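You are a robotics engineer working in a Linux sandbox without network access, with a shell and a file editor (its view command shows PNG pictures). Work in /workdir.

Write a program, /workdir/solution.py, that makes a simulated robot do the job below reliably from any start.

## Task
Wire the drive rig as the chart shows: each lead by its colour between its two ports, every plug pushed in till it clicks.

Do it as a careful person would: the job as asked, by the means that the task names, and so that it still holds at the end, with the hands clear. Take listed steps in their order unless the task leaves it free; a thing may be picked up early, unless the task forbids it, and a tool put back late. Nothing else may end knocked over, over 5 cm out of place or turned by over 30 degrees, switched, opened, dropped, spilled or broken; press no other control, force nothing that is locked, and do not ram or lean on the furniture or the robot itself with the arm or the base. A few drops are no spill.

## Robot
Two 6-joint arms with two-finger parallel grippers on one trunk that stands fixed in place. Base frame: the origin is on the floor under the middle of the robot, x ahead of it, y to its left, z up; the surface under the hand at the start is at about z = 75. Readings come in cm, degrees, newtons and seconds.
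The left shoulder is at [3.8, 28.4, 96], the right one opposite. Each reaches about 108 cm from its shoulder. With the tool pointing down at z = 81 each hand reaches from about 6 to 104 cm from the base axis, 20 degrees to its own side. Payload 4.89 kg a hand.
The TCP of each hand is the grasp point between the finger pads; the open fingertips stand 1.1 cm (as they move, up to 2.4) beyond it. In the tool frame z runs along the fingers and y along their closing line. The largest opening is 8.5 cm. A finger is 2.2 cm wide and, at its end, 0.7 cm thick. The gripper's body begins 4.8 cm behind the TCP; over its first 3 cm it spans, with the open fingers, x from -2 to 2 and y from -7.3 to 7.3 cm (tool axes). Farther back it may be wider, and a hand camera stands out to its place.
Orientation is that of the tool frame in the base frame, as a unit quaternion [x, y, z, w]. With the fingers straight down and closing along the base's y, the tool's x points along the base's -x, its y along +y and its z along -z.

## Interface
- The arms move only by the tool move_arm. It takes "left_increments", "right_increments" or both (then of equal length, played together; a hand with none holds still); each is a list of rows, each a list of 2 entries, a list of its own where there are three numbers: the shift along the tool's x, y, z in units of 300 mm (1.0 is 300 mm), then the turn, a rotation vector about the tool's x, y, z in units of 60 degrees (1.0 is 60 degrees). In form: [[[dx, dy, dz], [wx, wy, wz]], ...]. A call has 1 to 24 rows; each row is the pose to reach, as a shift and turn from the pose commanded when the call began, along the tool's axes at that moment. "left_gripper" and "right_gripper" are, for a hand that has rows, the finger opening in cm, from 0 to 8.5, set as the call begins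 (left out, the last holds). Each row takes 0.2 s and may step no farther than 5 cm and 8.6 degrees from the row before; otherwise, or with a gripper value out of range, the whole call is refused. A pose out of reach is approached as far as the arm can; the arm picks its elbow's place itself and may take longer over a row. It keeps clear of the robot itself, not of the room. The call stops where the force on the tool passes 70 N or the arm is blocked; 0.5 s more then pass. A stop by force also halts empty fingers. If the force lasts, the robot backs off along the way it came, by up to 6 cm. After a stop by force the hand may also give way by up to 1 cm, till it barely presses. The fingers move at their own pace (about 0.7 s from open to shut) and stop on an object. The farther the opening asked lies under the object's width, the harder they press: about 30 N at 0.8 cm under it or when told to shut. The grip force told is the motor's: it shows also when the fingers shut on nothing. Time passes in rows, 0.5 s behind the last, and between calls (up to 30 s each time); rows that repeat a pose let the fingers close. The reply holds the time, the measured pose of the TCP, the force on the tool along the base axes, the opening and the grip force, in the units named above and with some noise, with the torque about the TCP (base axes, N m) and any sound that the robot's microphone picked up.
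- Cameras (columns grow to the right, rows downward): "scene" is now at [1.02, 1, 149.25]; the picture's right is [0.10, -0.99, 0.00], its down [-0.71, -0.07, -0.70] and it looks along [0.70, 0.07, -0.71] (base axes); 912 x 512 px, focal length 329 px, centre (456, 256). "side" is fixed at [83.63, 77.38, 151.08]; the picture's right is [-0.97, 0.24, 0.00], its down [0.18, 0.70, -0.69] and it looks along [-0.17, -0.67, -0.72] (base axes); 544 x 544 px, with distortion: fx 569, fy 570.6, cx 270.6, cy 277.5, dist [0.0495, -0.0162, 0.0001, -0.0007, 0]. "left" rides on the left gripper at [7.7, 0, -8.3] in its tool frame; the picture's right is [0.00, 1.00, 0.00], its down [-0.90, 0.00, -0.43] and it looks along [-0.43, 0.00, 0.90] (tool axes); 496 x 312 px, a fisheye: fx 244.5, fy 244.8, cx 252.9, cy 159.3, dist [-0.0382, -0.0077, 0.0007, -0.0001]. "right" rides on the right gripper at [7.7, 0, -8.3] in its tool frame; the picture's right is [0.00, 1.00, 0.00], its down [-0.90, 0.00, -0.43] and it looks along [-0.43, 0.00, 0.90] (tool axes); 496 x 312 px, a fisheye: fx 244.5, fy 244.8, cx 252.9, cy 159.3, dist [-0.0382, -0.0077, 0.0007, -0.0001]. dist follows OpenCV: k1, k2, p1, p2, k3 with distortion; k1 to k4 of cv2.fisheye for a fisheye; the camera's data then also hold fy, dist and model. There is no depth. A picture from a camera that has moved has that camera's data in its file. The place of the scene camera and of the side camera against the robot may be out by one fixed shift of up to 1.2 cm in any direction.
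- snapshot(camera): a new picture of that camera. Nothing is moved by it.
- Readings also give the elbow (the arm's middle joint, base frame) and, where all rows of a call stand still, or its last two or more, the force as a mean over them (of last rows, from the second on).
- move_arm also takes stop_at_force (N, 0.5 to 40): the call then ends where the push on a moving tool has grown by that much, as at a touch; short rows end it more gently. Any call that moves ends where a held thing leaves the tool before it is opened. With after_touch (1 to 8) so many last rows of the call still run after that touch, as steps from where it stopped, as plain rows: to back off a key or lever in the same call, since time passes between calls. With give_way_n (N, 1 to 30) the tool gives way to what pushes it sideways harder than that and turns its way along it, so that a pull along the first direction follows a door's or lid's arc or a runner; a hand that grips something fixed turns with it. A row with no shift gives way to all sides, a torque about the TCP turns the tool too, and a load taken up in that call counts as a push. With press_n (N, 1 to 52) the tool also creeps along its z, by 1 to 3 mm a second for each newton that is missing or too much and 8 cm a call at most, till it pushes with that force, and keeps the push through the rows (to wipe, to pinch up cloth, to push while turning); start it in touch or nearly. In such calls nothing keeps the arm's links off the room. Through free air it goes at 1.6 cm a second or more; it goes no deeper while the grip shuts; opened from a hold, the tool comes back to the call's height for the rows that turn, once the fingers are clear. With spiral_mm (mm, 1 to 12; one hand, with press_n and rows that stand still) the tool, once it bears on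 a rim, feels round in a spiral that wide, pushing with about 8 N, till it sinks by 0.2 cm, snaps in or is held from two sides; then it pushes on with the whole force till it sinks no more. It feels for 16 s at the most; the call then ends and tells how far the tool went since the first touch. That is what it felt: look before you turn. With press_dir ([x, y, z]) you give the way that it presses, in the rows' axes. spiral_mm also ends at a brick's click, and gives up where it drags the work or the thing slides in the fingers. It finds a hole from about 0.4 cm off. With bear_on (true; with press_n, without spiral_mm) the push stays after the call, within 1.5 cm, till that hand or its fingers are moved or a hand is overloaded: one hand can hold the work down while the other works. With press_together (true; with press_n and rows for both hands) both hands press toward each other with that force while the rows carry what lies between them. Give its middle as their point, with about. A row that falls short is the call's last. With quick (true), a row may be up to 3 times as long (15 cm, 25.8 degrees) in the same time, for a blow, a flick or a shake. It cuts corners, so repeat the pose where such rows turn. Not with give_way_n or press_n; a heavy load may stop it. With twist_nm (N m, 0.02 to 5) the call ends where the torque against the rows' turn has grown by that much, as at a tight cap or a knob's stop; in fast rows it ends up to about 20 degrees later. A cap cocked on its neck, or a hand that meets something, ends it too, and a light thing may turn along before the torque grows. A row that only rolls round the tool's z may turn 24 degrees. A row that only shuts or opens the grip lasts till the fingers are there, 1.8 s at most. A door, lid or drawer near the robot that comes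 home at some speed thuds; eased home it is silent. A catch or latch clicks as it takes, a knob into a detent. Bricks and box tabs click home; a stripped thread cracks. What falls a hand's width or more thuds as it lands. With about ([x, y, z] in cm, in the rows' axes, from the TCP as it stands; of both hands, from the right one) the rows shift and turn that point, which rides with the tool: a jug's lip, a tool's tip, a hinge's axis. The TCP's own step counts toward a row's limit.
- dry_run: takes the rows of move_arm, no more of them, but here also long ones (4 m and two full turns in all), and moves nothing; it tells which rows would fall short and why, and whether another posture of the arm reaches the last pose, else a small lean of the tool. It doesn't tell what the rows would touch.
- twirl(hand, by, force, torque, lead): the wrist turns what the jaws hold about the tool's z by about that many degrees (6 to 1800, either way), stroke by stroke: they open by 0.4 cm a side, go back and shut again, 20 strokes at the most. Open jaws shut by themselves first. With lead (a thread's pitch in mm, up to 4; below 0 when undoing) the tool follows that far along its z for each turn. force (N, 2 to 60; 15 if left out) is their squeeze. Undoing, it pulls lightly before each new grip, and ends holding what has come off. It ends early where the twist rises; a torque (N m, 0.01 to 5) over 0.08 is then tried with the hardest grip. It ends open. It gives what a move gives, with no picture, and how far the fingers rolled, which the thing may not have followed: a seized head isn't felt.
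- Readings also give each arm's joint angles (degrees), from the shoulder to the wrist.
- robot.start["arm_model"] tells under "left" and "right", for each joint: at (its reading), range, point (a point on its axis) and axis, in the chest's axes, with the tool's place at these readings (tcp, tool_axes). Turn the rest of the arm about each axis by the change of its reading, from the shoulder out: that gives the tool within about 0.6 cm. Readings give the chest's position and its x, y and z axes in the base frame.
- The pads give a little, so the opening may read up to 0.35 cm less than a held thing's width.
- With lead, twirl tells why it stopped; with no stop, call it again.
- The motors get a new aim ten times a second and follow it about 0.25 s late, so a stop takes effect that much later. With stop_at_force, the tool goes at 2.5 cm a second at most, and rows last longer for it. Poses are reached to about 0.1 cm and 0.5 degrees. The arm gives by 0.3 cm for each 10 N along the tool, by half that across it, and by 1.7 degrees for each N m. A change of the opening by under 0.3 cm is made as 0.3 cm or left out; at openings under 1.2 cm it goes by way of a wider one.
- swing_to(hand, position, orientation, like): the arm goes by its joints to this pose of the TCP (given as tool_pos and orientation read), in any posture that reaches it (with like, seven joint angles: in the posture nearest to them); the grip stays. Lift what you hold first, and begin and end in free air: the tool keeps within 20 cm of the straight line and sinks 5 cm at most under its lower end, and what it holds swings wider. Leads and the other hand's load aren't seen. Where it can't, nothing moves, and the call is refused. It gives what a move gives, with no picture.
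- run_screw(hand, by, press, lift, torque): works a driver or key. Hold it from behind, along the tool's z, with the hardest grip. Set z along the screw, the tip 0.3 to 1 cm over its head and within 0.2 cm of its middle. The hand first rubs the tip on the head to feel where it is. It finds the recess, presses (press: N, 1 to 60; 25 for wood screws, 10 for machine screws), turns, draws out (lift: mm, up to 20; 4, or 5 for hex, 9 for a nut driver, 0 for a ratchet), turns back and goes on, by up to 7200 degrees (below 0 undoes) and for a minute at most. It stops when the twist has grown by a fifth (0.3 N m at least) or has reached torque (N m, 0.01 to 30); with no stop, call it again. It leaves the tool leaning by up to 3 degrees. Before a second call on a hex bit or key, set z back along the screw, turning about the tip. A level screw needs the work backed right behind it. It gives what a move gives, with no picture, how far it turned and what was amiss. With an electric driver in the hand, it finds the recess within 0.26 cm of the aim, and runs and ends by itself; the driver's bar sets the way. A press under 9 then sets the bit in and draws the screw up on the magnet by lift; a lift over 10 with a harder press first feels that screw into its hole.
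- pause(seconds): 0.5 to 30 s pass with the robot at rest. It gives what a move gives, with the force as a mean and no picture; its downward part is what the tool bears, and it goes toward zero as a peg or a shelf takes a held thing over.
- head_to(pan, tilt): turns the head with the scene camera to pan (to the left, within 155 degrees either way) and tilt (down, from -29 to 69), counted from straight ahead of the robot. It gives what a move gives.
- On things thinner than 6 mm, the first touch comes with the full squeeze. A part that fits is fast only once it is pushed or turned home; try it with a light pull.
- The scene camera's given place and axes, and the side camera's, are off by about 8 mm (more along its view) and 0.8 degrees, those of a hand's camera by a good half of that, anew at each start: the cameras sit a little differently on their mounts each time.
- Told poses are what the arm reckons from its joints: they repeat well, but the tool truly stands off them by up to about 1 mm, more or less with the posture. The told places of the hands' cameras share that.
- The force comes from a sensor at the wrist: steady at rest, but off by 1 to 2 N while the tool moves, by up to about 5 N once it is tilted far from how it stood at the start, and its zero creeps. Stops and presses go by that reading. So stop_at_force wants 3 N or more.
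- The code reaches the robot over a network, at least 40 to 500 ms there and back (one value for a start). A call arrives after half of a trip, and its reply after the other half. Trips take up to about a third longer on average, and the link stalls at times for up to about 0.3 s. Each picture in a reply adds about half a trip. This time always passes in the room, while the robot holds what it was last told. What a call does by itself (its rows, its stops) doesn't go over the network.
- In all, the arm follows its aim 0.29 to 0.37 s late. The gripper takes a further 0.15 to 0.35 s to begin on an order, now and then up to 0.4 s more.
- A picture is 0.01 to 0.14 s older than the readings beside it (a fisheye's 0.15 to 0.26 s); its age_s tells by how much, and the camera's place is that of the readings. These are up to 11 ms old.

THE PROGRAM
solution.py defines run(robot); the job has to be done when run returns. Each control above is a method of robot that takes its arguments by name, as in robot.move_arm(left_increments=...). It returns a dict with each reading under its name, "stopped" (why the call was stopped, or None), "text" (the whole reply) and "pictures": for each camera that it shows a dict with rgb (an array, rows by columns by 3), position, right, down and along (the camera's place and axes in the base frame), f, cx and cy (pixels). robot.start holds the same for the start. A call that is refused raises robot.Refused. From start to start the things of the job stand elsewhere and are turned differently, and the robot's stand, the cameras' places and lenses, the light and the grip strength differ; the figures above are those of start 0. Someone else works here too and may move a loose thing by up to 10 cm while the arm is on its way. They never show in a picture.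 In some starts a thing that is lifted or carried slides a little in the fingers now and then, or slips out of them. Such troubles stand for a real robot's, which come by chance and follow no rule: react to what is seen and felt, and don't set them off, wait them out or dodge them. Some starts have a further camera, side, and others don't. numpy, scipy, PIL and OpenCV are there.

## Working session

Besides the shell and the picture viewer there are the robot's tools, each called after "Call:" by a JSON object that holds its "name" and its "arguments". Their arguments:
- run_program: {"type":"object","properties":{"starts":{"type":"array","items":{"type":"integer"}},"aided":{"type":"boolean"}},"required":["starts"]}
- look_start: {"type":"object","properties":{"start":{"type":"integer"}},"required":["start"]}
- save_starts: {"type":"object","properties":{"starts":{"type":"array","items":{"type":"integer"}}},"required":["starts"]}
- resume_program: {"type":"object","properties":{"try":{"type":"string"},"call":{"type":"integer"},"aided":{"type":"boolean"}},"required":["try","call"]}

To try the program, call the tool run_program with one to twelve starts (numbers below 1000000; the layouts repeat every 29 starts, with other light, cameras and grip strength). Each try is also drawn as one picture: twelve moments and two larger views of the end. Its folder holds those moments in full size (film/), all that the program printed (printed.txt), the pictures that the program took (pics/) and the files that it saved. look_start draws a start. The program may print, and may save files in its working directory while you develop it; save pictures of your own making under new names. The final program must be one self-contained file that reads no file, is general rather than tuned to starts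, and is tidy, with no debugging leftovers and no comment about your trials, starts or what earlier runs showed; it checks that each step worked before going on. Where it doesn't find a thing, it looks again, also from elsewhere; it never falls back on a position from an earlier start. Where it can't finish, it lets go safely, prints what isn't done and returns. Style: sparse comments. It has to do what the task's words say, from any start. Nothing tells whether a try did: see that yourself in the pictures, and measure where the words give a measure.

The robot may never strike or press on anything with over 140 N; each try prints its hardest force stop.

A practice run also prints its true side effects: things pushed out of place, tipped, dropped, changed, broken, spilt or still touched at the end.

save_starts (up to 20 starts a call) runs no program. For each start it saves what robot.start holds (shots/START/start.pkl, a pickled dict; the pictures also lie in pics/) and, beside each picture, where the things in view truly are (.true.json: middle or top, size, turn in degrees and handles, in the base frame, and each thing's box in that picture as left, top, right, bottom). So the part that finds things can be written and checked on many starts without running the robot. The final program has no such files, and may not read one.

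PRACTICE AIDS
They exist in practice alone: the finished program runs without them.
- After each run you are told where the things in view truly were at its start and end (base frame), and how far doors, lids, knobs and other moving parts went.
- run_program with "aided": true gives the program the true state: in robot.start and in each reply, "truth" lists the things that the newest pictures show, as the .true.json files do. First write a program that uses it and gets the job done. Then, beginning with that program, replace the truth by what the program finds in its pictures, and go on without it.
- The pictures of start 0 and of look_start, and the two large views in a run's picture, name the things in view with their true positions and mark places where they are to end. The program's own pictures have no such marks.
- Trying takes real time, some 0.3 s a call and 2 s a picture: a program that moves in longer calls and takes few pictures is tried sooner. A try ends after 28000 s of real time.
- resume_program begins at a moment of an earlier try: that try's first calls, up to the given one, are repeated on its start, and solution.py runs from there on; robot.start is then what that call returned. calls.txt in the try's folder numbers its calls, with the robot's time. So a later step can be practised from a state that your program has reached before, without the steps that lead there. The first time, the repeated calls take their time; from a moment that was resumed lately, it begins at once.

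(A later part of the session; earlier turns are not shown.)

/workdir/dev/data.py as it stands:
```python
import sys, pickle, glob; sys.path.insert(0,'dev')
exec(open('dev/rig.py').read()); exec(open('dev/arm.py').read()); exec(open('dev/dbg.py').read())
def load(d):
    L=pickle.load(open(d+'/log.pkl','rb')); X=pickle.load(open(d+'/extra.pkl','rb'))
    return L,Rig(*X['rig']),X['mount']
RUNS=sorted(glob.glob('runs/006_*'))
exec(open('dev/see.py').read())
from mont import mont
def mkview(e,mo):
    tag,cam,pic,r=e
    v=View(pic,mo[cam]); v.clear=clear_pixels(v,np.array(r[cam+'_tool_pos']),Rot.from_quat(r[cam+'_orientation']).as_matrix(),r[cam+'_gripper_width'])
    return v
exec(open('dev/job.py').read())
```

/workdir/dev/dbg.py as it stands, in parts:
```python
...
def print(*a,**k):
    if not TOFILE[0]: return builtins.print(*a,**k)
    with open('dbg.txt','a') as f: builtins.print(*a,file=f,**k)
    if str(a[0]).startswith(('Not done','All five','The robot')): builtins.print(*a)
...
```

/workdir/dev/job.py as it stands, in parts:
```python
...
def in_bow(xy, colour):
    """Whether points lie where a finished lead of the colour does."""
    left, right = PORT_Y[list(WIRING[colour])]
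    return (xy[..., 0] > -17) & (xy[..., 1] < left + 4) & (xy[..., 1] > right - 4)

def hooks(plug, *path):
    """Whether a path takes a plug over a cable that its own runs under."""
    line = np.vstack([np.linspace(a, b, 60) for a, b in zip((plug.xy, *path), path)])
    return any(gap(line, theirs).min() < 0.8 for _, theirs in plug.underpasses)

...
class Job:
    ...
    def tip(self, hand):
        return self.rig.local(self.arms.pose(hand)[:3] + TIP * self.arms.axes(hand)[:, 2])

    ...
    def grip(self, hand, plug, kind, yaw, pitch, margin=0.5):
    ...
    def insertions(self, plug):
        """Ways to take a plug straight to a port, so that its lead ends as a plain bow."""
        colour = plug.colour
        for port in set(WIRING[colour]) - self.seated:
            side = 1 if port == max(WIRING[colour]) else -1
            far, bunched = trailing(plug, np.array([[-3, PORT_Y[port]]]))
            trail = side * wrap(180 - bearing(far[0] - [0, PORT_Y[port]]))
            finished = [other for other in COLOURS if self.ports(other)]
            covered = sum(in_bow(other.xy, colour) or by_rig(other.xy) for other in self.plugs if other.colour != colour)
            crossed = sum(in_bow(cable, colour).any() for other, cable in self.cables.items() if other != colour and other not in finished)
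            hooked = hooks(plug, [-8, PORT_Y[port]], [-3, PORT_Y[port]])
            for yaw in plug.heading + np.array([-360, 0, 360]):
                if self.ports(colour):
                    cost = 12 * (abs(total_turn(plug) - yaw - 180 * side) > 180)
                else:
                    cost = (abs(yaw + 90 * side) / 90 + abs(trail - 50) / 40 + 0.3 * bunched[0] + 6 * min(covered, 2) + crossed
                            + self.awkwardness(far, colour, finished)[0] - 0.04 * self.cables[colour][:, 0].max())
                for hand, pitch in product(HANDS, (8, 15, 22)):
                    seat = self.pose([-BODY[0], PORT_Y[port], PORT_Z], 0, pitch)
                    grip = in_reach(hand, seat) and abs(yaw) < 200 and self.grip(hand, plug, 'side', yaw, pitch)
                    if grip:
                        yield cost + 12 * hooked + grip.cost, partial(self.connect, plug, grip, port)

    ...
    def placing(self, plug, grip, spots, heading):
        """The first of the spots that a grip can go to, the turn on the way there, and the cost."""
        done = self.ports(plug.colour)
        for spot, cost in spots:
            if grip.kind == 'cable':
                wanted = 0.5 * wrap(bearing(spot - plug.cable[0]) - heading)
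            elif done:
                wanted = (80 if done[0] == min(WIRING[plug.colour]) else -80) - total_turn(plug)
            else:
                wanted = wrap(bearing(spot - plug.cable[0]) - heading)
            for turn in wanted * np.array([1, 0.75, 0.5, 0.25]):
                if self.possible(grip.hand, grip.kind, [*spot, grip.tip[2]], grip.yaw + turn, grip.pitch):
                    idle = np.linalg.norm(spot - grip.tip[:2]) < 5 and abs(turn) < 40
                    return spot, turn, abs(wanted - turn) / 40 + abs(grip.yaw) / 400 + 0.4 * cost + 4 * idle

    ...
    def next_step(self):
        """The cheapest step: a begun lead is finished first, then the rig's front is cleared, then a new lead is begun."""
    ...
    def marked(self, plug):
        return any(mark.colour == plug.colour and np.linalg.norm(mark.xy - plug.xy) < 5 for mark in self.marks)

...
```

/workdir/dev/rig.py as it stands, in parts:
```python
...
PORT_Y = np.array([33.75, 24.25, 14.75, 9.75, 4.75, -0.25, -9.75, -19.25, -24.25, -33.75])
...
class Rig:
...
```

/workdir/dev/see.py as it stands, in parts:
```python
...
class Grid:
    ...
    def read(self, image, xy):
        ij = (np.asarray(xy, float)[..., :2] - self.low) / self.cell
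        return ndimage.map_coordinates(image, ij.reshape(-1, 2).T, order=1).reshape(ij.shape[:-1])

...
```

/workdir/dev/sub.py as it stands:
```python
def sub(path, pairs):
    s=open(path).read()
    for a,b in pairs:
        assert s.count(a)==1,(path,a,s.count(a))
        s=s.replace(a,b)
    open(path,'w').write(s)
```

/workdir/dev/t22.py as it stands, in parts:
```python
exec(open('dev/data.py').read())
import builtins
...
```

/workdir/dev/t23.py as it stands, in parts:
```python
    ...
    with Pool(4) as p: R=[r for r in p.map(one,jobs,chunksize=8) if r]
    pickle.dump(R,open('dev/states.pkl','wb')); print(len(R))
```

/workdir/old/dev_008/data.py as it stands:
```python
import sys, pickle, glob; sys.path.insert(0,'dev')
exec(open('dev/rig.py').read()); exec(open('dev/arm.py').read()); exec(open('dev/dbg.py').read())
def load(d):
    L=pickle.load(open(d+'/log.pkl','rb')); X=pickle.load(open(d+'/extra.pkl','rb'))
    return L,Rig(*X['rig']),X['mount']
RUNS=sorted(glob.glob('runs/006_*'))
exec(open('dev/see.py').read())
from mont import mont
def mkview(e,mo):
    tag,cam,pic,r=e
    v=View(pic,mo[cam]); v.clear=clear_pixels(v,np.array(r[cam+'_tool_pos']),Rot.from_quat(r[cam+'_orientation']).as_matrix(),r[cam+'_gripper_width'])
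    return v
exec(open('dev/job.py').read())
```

```bash
cd /workdir && cp dev/job.py old/job_019.py && python3 - <<'EOF'
exec(open('dev/sub.py').read())
sub('dev/job.py',[
("""            hooked = hooks(plug, [-8, PORT_Y[port]], [-3, PORT_Y[port]])
""","""            pinned = any(theirs is cable for _, theirs in plug.underpasses for cable in loose)
            hooked = hooks(plug, [-8, PORT_Y[port]], [-3, PORT_Y[port]])
"""),
("""            crossed = sum(in_bow(cable, colour).any() for other, cable in self.cables.items() if other != colour and other not in finished)
""","""            loose = [cable for other, cable in self.cables.items() if other != colour and other not in finished]
            crossed = sum(in_bow(cable, colour).any() for cable in loose)
"""),
("6 * min(covered, 2) + crossed\n","6 * min(covered, 2) + crossed + 4 * pinned\n"),
("idle = np.linalg.norm(spot - grip.tip[:2]) < 5 and abs(turn) < 40","idle = np.linalg.norm(spot - grip.tip[:2]) < 5 and abs(turn) < 40 and not self.marked(plug)"),
("0.4 * cost + 4 * idle","0.4 * cost + 10 * idle"),
])
EOF
cat > dev/t24.py <<'EOF'
exec(open('dev/data.py').read())
R=pickle.load(open('dev/states.pkl','rb'))
New=Job
exec(open(sys.argv[1]).read()); Old=Job
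class Rb: start={'time':0}
def step(C,r):
    j=C(Rb()); j.rig=Rig(*r[2],r[3]); j.seated,j.cables,j.plugs=r[4:]
    c,name,a=j.next_step()
    return (name, a and a.args[1].kind, a and tuple(a.args[0].xy.round()), a and tuple(np.round(a.args[2]).ravel())), round(c,1)
k=0
for r in R:
    a,b=step(Old,r),step(New,r)
    if a[0]!=b[0]:
        k+=1
        print(r[0][5:],r[1],sorted(r[4]),str(a).replace('np.float64','').replace('np.int64',''),'=>',str(b).replace('np.float64','').replace('np.int64',''))
print(k,len(R))
EOF
time python3 dev/t24.py old/job_019.py
```

```text
009_start29 6 [0, 2] ((('yellow', 'insertions'), 'side', ((-19.0), (-3.0)), ((1),)), (9.4)) => ((('green', 'insertions'), 'side', ((-16.0), (42.0)), ((4),)), (11.1))
009_start34 5 [0, 2] ((('white', 'insertions'), 'side', ((-12.0), (-8.0)), ((8),)), (8.2)) => ((('white', 'shifts'), 'side', ((-12.0), (-8.0)), ((-23.0), (2.0))), (10.8))
009_start35 6 [5, 7] ((('green', 'insertions'), 'side', ((-24.0), (-3.0)), ((6),)), (9.3)) => ((('white', 'insertions'), 'side', ((-19.0), (-28.0)), ((9),)), (11.2))
009_start36 8 [0, 2, 5, 7] ((('yellow', 'insertions'), 'side', ((-29.0), (6.0)), ((1),)), (9.4)) => ((('white', 'insertions'), 'side', ((-11.0), (-26.0)), ((9),)), (9.4))
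010_start39 9 [0, 2] ((('yellow', 'insertions'), 'side', ((-16.0), (-12.0)), ((1),)), (13.5)) => ((('green', 'shifts'), 'side', ((-18.0), (27.0)), ((-21.0), (18.0))), (14.3))
010_start39 27 [0, 1, 2, 3, 4, 6, 7, 8, 9] ((('blue', 'shifts'), 'side', ((-19.0), (1.0)), ((-19.0), (0.0))), (6.3)) => ((('blue', 'drags'), 'cable', ((-19.0), (1.0)), ((-13.0), (-22.0))), (11.0))
010_start39 28 [0, 1, 2, 3, 4, 6, 7, 8, 9] ((('blue', 'shifts'), 'side', ((-19.0), (2.0)), ((-19.0), (0.0))), (6.3)) => ((('blue', 'drags'), 'cable', ((-19.0), (2.0)), ((-15.0), (-22.0))), (10.7))
010_start39 29 [0, 1, 2, 3, 4, 6, 7, 8, 9] ((('blue', 'shifts'), 'side', ((-19.0), (1.0)), ((-19.0), (0.0))), (6.3)) => ((('blue', 'drags'), 'cable', ((-19.0), (1.0)), ((-13.0), (-22.0))), (11.0))
010_start39 30 [0, 1, 2, 3, 4, 6, 7, 8, 9] ((('blue', 'shifts'), 'side', ((-19.0), (2.0)), ((-19.0), (0.0))), (6.3)) => ((('blue', 'drags'), 'cable', ((-19.0), (2.0)), ((-13.0), (-22.0))), (10.8))
010_start39 31 [0, 1, 2, 3, 4, 6, 7, 8, 9] ((('blue', 'shifts'), 'side', ((-20.0), (1.0)), ((-19.0), (0.0))), (6.3)) => ((('blue', 'drags'), 'cable', ((-20.0), (1.0)), ((-13.0), (-22.0))), (10.9))
010_start39 32 [0, 1, 2, 3, 4, 6, 7, 8, 9] ((('blue', 'shifts'), 'side', ((-19.0), (2.0)), ((-19.0), (0.0))), (6.3)) => ((('blue', 'drags'), 'cable', ((-19.0), (2.0)), ((-13.0), (-22.0))), (10.6))
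010_start39 33 [0, 1, 2, 3, 4, 6, 7, 8, 9] ((('blue', 'shifts'), 'side', ((-19.0), (2.0)), ((-19.0), (0.0))), (6.3)) => ((('blue', 'drags'), 'cable', ((-19.0), (2.0)), ((-13.0), (-22.0))), (10.8))
010_start39 34 [0, 1, 2, 3, 4, 6, 7, 8, 9] ((('blue', 'shifts'), 'side', ((-18.0), (2.0)), ((-19.0), (0.0))), (6.4)) => ((('blue', 'drags'), 'cable', ((-18.0), (2.0)), ((-13.0), (-22.0))), (10.7))
010_start39 35 [0, 1, 2, 3, 4, 6, 7, 8, 9] ((('blue', 'shifts'), 'side', ((-18.0), (2.0)), ((-19.0), (0.0))), (6.4)) => ((('blue', 'drags'), 'cable', ((-18.0), (2.0)), ((-13.0), (-22.0))), (10.8))
010_start39 36 [0, 1, 2, 3, 4, 6, 7, 8, 9] ((('blue', 'shifts'), 'side', ((-16.0), (4.0)), ((-19.0), (0.0))), (6.4)) => ((('blue', 'drags'), 'cable', ((-16.0), (4.0)), ((-13.0), (-22.0))), (10.4))
010_start39 37 [0, 1, 2, 3, 4, 6, 7, 8, 9] ((('blue', 'shifts'), 'side', ((-16.0), (4.0)), ((-19.0), (0.0))), (6.4)) => ((('blue', 'drags'), 'cable', ((-16.0), (4.0)), ((-15.0), (-22.0))), (11.0))
010_start41 3 [] ((('white', 'insertions'), 'side', ((-12.0), (-31.0)), ((9),)), (9.1)) => ((('yellow', 'insertions'), 'side', ((-43.0), (7.0)), ((1),)), (10.6))
010_start41 7 [8, 9] ((('red', 'insertions'), 'side', ((-7.0), (34.0)), ((0),)), (8.9)) => ((('yellow', 'insertions'), 'side', ((-43.0), (7.0)), ((1),)), (10.6))
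010_start47 3 [] ((('red', 'insertions'), 'side', ((-17.0), (11.0)), ((2),)), (8.5)) => ((('blue', 'insertions'), 'side', ((-11.0), (-20.0)), ((7),)), (8.8))
010_start58 6 [0, 2] ((('yellow', 'insertions'), 'side', ((-19.0), (-4.0)), ((1),)), (9.4)) => ((('green', 'insertions'), 'side', ((-16.0), (42.0)), ((4),)), (11.1))
019_start50 7 [0, 2, 5, 7] ((('white', 'insertions'), 'side', ((-18.0), (-28.0)), ((9),)), (9.0)) => ((('yellow', 'insertions'), 'side', ((-32.0), (6.0)), ((1),)), (10.0))
019_start53 5 [0, 2] ((('white', 'insertions'), 'side', ((-13.0), (-35.0)), ((9),)), (10.1)) => ((('blue', 'shifts'), 'side', ((-15.0), (5.0)), ((-21.0), (6.0))), (10.3))
019_start53 7 [0, 2, 9] ((('white', 'shifts'), 'side', ((-19.0), (-14.0)), ((-19.0), (-16.0))), (6.5)) => ((('blue', 'insertions'), 'side', ((-15.0), (4.0)), ((5),)), (8.3))
019_start53 9 [0, 2, 9] ((('white', 'shifts'), 'side', ((-21.0), (-22.0)), ((-21.0), (-18.0))), (6.7)) => ((('blue', 'insertions'), 'side', ((-15.0), (-1.0)), ((5),)), (9.1))
019_start53 10 [0, 2, 9] ((('white', 'shifts'), 'side', ((-21.0), (-18.0)), ((-21.0), (-20.0))), (6.6)) => ((('blue', 'insertions'), 'side', ((-15.0), (-1.0)), ((5),)), (9.4))
019_start53 11 [0, 2, 5, 9] ((('white', 'shifts'), 'side', ((-22.0), (-16.0)), ((-19.0), (-12.0))), (7.8)) => ((('blue', 'drags'), 'cable', ((-21.0), (-24.0)), ((-17.0), (-6.0))), (8.6))
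019_start54 11 [0, 1, 2, 3] ((('blue', 'insertions'), 'side', ((-24.0), (-15.0)), ((5),)), (9.3)) => ((('green', 'insertions'), 'side', ((-18.0), (30.0)), ((4),)), (10.4))
019_start57 3 [] ((('white', 'insertions'), 'side', ((-15.0), (-43.0)), ((9),)), (9.8)) => ((('yellow', 'insertions'), 'side', ((-23.0), (-1.0)), ((1),)), (10.4))
019_start57 5 [9] ((('white', 'shifts'), 'side', ((-19.0), (-14.0)), ((-21.0), (-14.0))), (6.4)) => ((('blue', 'insertions'), 'side', ((-20.0), (2.0)), ((5),)), (9.6))
019_start57 6 [9] ((('white', 'shifts'), 'side', ((-21.0), (-14.0)), ((-21.0), (-14.0))), (6.4)) => ((('blue', 'insertions'), 'side', ((-20.0), (2.0)), ((5),)), (9.8))
019_start57 7 [9] ((('white', 'shifts'), 'side', ((-21.0), (-13.0)), ((-21.0), (-14.0))), (6.4)) => ((('blue', 'insertions'), 'side', ((-20.0), (2.0)), ((5),)), (9.8))
019_start57 8 [9] ((('white', 'shifts'), 'side', ((-21.0), (-14.0)), ((-21.0), (-14.0))), (6.4)) => ((('blue', 'insertions'), 'side', ((-20.0), (2.0)), ((5),)), (9.8))
019_start57 9 [9] ((('white', 'shifts'), 'side', ((-21.0), (-14.0)), ((-21.0), (-14.0))), (6.4)) => ((('blue', 'insertions'), 'side', ((-20.0), (2.0)), ((5),)), (9.9))
019_start57 10 [5, 9] ((('white', 'shifts'), 'side', ((-21.0), (-14.0)), ((-21.0), (-14.0))), (6.4)) => ((('blue', 'drags'), 'cable', ((-20.0), (-25.0)), ((-19.0), (-6.0))), (8.5))
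019_start57 17 [5, 7, 8, 9] ((('red', 'insertions'), 'side', ((-7.0), (32.0)), ((0),)), (10.1)) => ((('yellow', 'insertions'), 'side', ((-23.0), (-1.0)), ((1),)), (10.4))
35 406
real	1m6.800s
user	1m5.119s
sys	0m1.708s
```

View /workdir/start0/pics/000_scene.png

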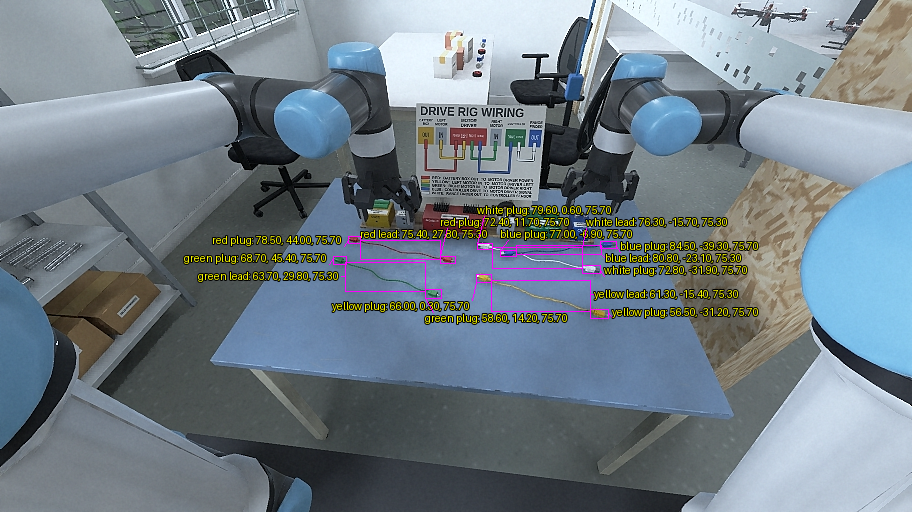

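```bash
cd /workdir && ls; ls runs/019_start57 runs/019_start57/film; cat runs/019_start57/printed.txt | head -20; python3 -c "
import json;d=json.load(open('shots/0/pics/000_scene.true.json'))
for t in (d if isinstance(d,list) else d.get('things',d)): print(str(t)[:260])
" | head -50
```

```text
__pycache__
build.sh
dev
old
pics
runs
shots
solution.py
start0
v
runs/019_start57:
calls.txt
dbg.txt
extra.pkl
film
film.png
log.pkl
map01.png
map02.png
map03.png
map04.png
map05.png
map06.png
map07.png
map08.png
map09.png
map10.png
map11.png
map12.png
map13.png
map14.png
map15.png
map16.png
map17.png
map18.png
map19.png
map20.png
map21.png
map22.png
pics
printed.txt
solution.py

runs/019_start57/film:
00_0s.png
01_35s.png
02_76s.png
03_124s.png
04_188s.png
05_265s.png
06_374s.png
07_515s.png
08_718s.png
09_840s.png
10_984s.png
11_1068s.png
All five leads are plugged in.
{'name': 'red lead', 'centre': [75.4, 27.8, 75.3], 'corners': [[78.0, 41.8, 75.7], [78.0, 41.8, 75.7], [72.8, 13.9, 75.7], [72.8, 13.9, 75.7]], 'top_z': 75.7, 'box': [360, 240, 440, 259]}
{'name': 'red plug', 'centre': [78.5, 44.0, 75.7], 'size': [1.5, 1.4, 4.6], 'yaw': -11.0, 'tilt': 90, 'foot_top_z': [75.0, 76.4], 'box': [348, 236, 360, 243]}
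{'name': 'red plug', 'centre': [72.4, 11.7, 75.7], 'size': [1.5, 1.4, 4.6], 'yaw': 169.0, 'tilt': 90, 'foot_top_z': [75.0, 76.4], 'box': [440, 256, 455, 263]}
{'name': 'yellow lead', 'centre': [61.3, -15.4, 75.3], 'corners': [[65.3, -1.8, 75.7], [65.3, -1.8, 75.7], [57.2, -29.0, 75.7], [57.2, -29.0, 75.7]], 'top_z': 75.7, 'box': [491, 280, 590, 311]}
{'name': 'yellow plug', 'centre': [66.0, 0.3, 75.7], 'size': [1.5, 1.4, 4.6], 'yaw': -17.0, 'tilt': 90, 'foot_top_z': [75.0, 76.4], 'box': [476, 274, 491, 282]}
{'name': 'yellow plug', 'centre': [56.5, -31.2, 75.7], 'size': [1.5, 1.4, 4.6], 'yaw': 163.0, 'tilt': 90, 'foot_top_z': [75.0, 76.4], 'box': [590, 309, 608, 318]}
{'name': 'green lead', 'centre': [63.7, 29.8, 75.3], 'corners': [[68.0, 43.3, 75.7], [68.0, 43.3, 75.7], [59.3, 16.3, 75.7], [59.3, 16.3, 75.7]], 'top_z': 75.7, 'box': [345, 262, 425, 291]}
{'name': 'green plug', 'centre': [68.7, 45.4, 75.7], 'size': [1.5, 1.4, 4.6], 'yaw': -18.0, 'tilt': 90, 'foot_top_z': [75.0, 76.4], 'box': [333, 256, 346, 264]}
{'name': 'green plug', 'centre': [58.6, 14.2, 75.7], 'size': [1.5, 1.4, 4.6], 'yaw': 162.0, 'tilt': 90, 'foot_top_z': [75.0, 76.4], 'box': [425, 289, 441, 298]}
{'name': 'blue lead', 'centre': [80.8, -23.1, 75.3], 'corners': [[83.9, -36.9, 75.7], [77.5, -9.3, 75.8], [77.5, -9.3, 75.8], [83.9, -36.9, 75.7]], 'top_z': 75.8, 'box': [516, 245, 601, 254]}
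{'name': 'blue plug', 'centre': [77.0, -6.9, 75.7], 'size': [1.5, 1.4, 5.0], 'yaw': 12.0, 'tilt': 88, 'foot_top_z': [75.0, 76.5], 'box': [500, 250, 516, 256]}
{'name': 'blue plug', 'centre': [84.5, -39.3, 75.7], 'size': [1.5, 1.4, 5.0], 'yaw': -167.0, 'tilt': 90, 'foot_top_z': [75.0, 76.4], 'box': [600, 241, 616, 248]}
{'name': 'white lead', 'centre': [76.3, -15.7, 75.3], 'corners': [[79.3, -1.8, 75.7], [79.3, -1.8, 75.7], [73.3, -29.5, 75.7], [73.3, -29.5, 75.7]], 'top_z': 75.7, 'box': [492, 247, 582, 268]}
{'name': 'white plug', 'centre': [79.6, 0.6, 75.7], 'size': [1.5, 1.4, 5.0], 'yaw': -9.0, 'tilt': 90, 'foot_top_z': [75.0, 76.4], 'box': [477, 243, 492, 249]}
{'name': 'white plug', 'centre': [72.8, -31.9, 75.7], 'size': [1.5, 1.4, 5.0], 'yaw': 168.0, 'tilt': 90, 'foot_top_z': [75.0, 76.4], 'box': [582, 265, 600, 273]}
```

```bash
cd /workdir && python3 - <<'EOF'
import pickle, cv2, numpy as np
L=pickle.load(open('runs/019_start57/log.pkl','rb'))
print([(i,e[0],e[1]) for i,e in enumerate(L[:12])], len(L))
end=L[-1][2]['rgb']
ims=[L[5][2]['rgb'],L[6][2]['rgb']]
top=np.hstack([cv2.resize(i,None,fx=1.5,fy=1.5,interpolation=cv2.INTER_CUBIC) for i in ims])
c=end[70:330,260:660]; c=cv2.resize(c,(top.shape[1],int(top.shape[1]*c.shape[0]/c.shape[1])),interpolation=cv2.INTER_CUBIC)
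cv2.imwrite('v/chk.png',np.vstack([top,c])[...,::-1])
EOF
```

```text
[(0, '', 'scene'), (1, '', 'left'), (2, '', 'right'), (3, '', 'left'), (4, '', 'right'), (5, '', 'left'), (6, '', 'right'), (7, '', 'left'), (8, '', 'right'), (9, '', 'left'), (10, '', 'right'), (11, 'survey', 'left')] 170
```

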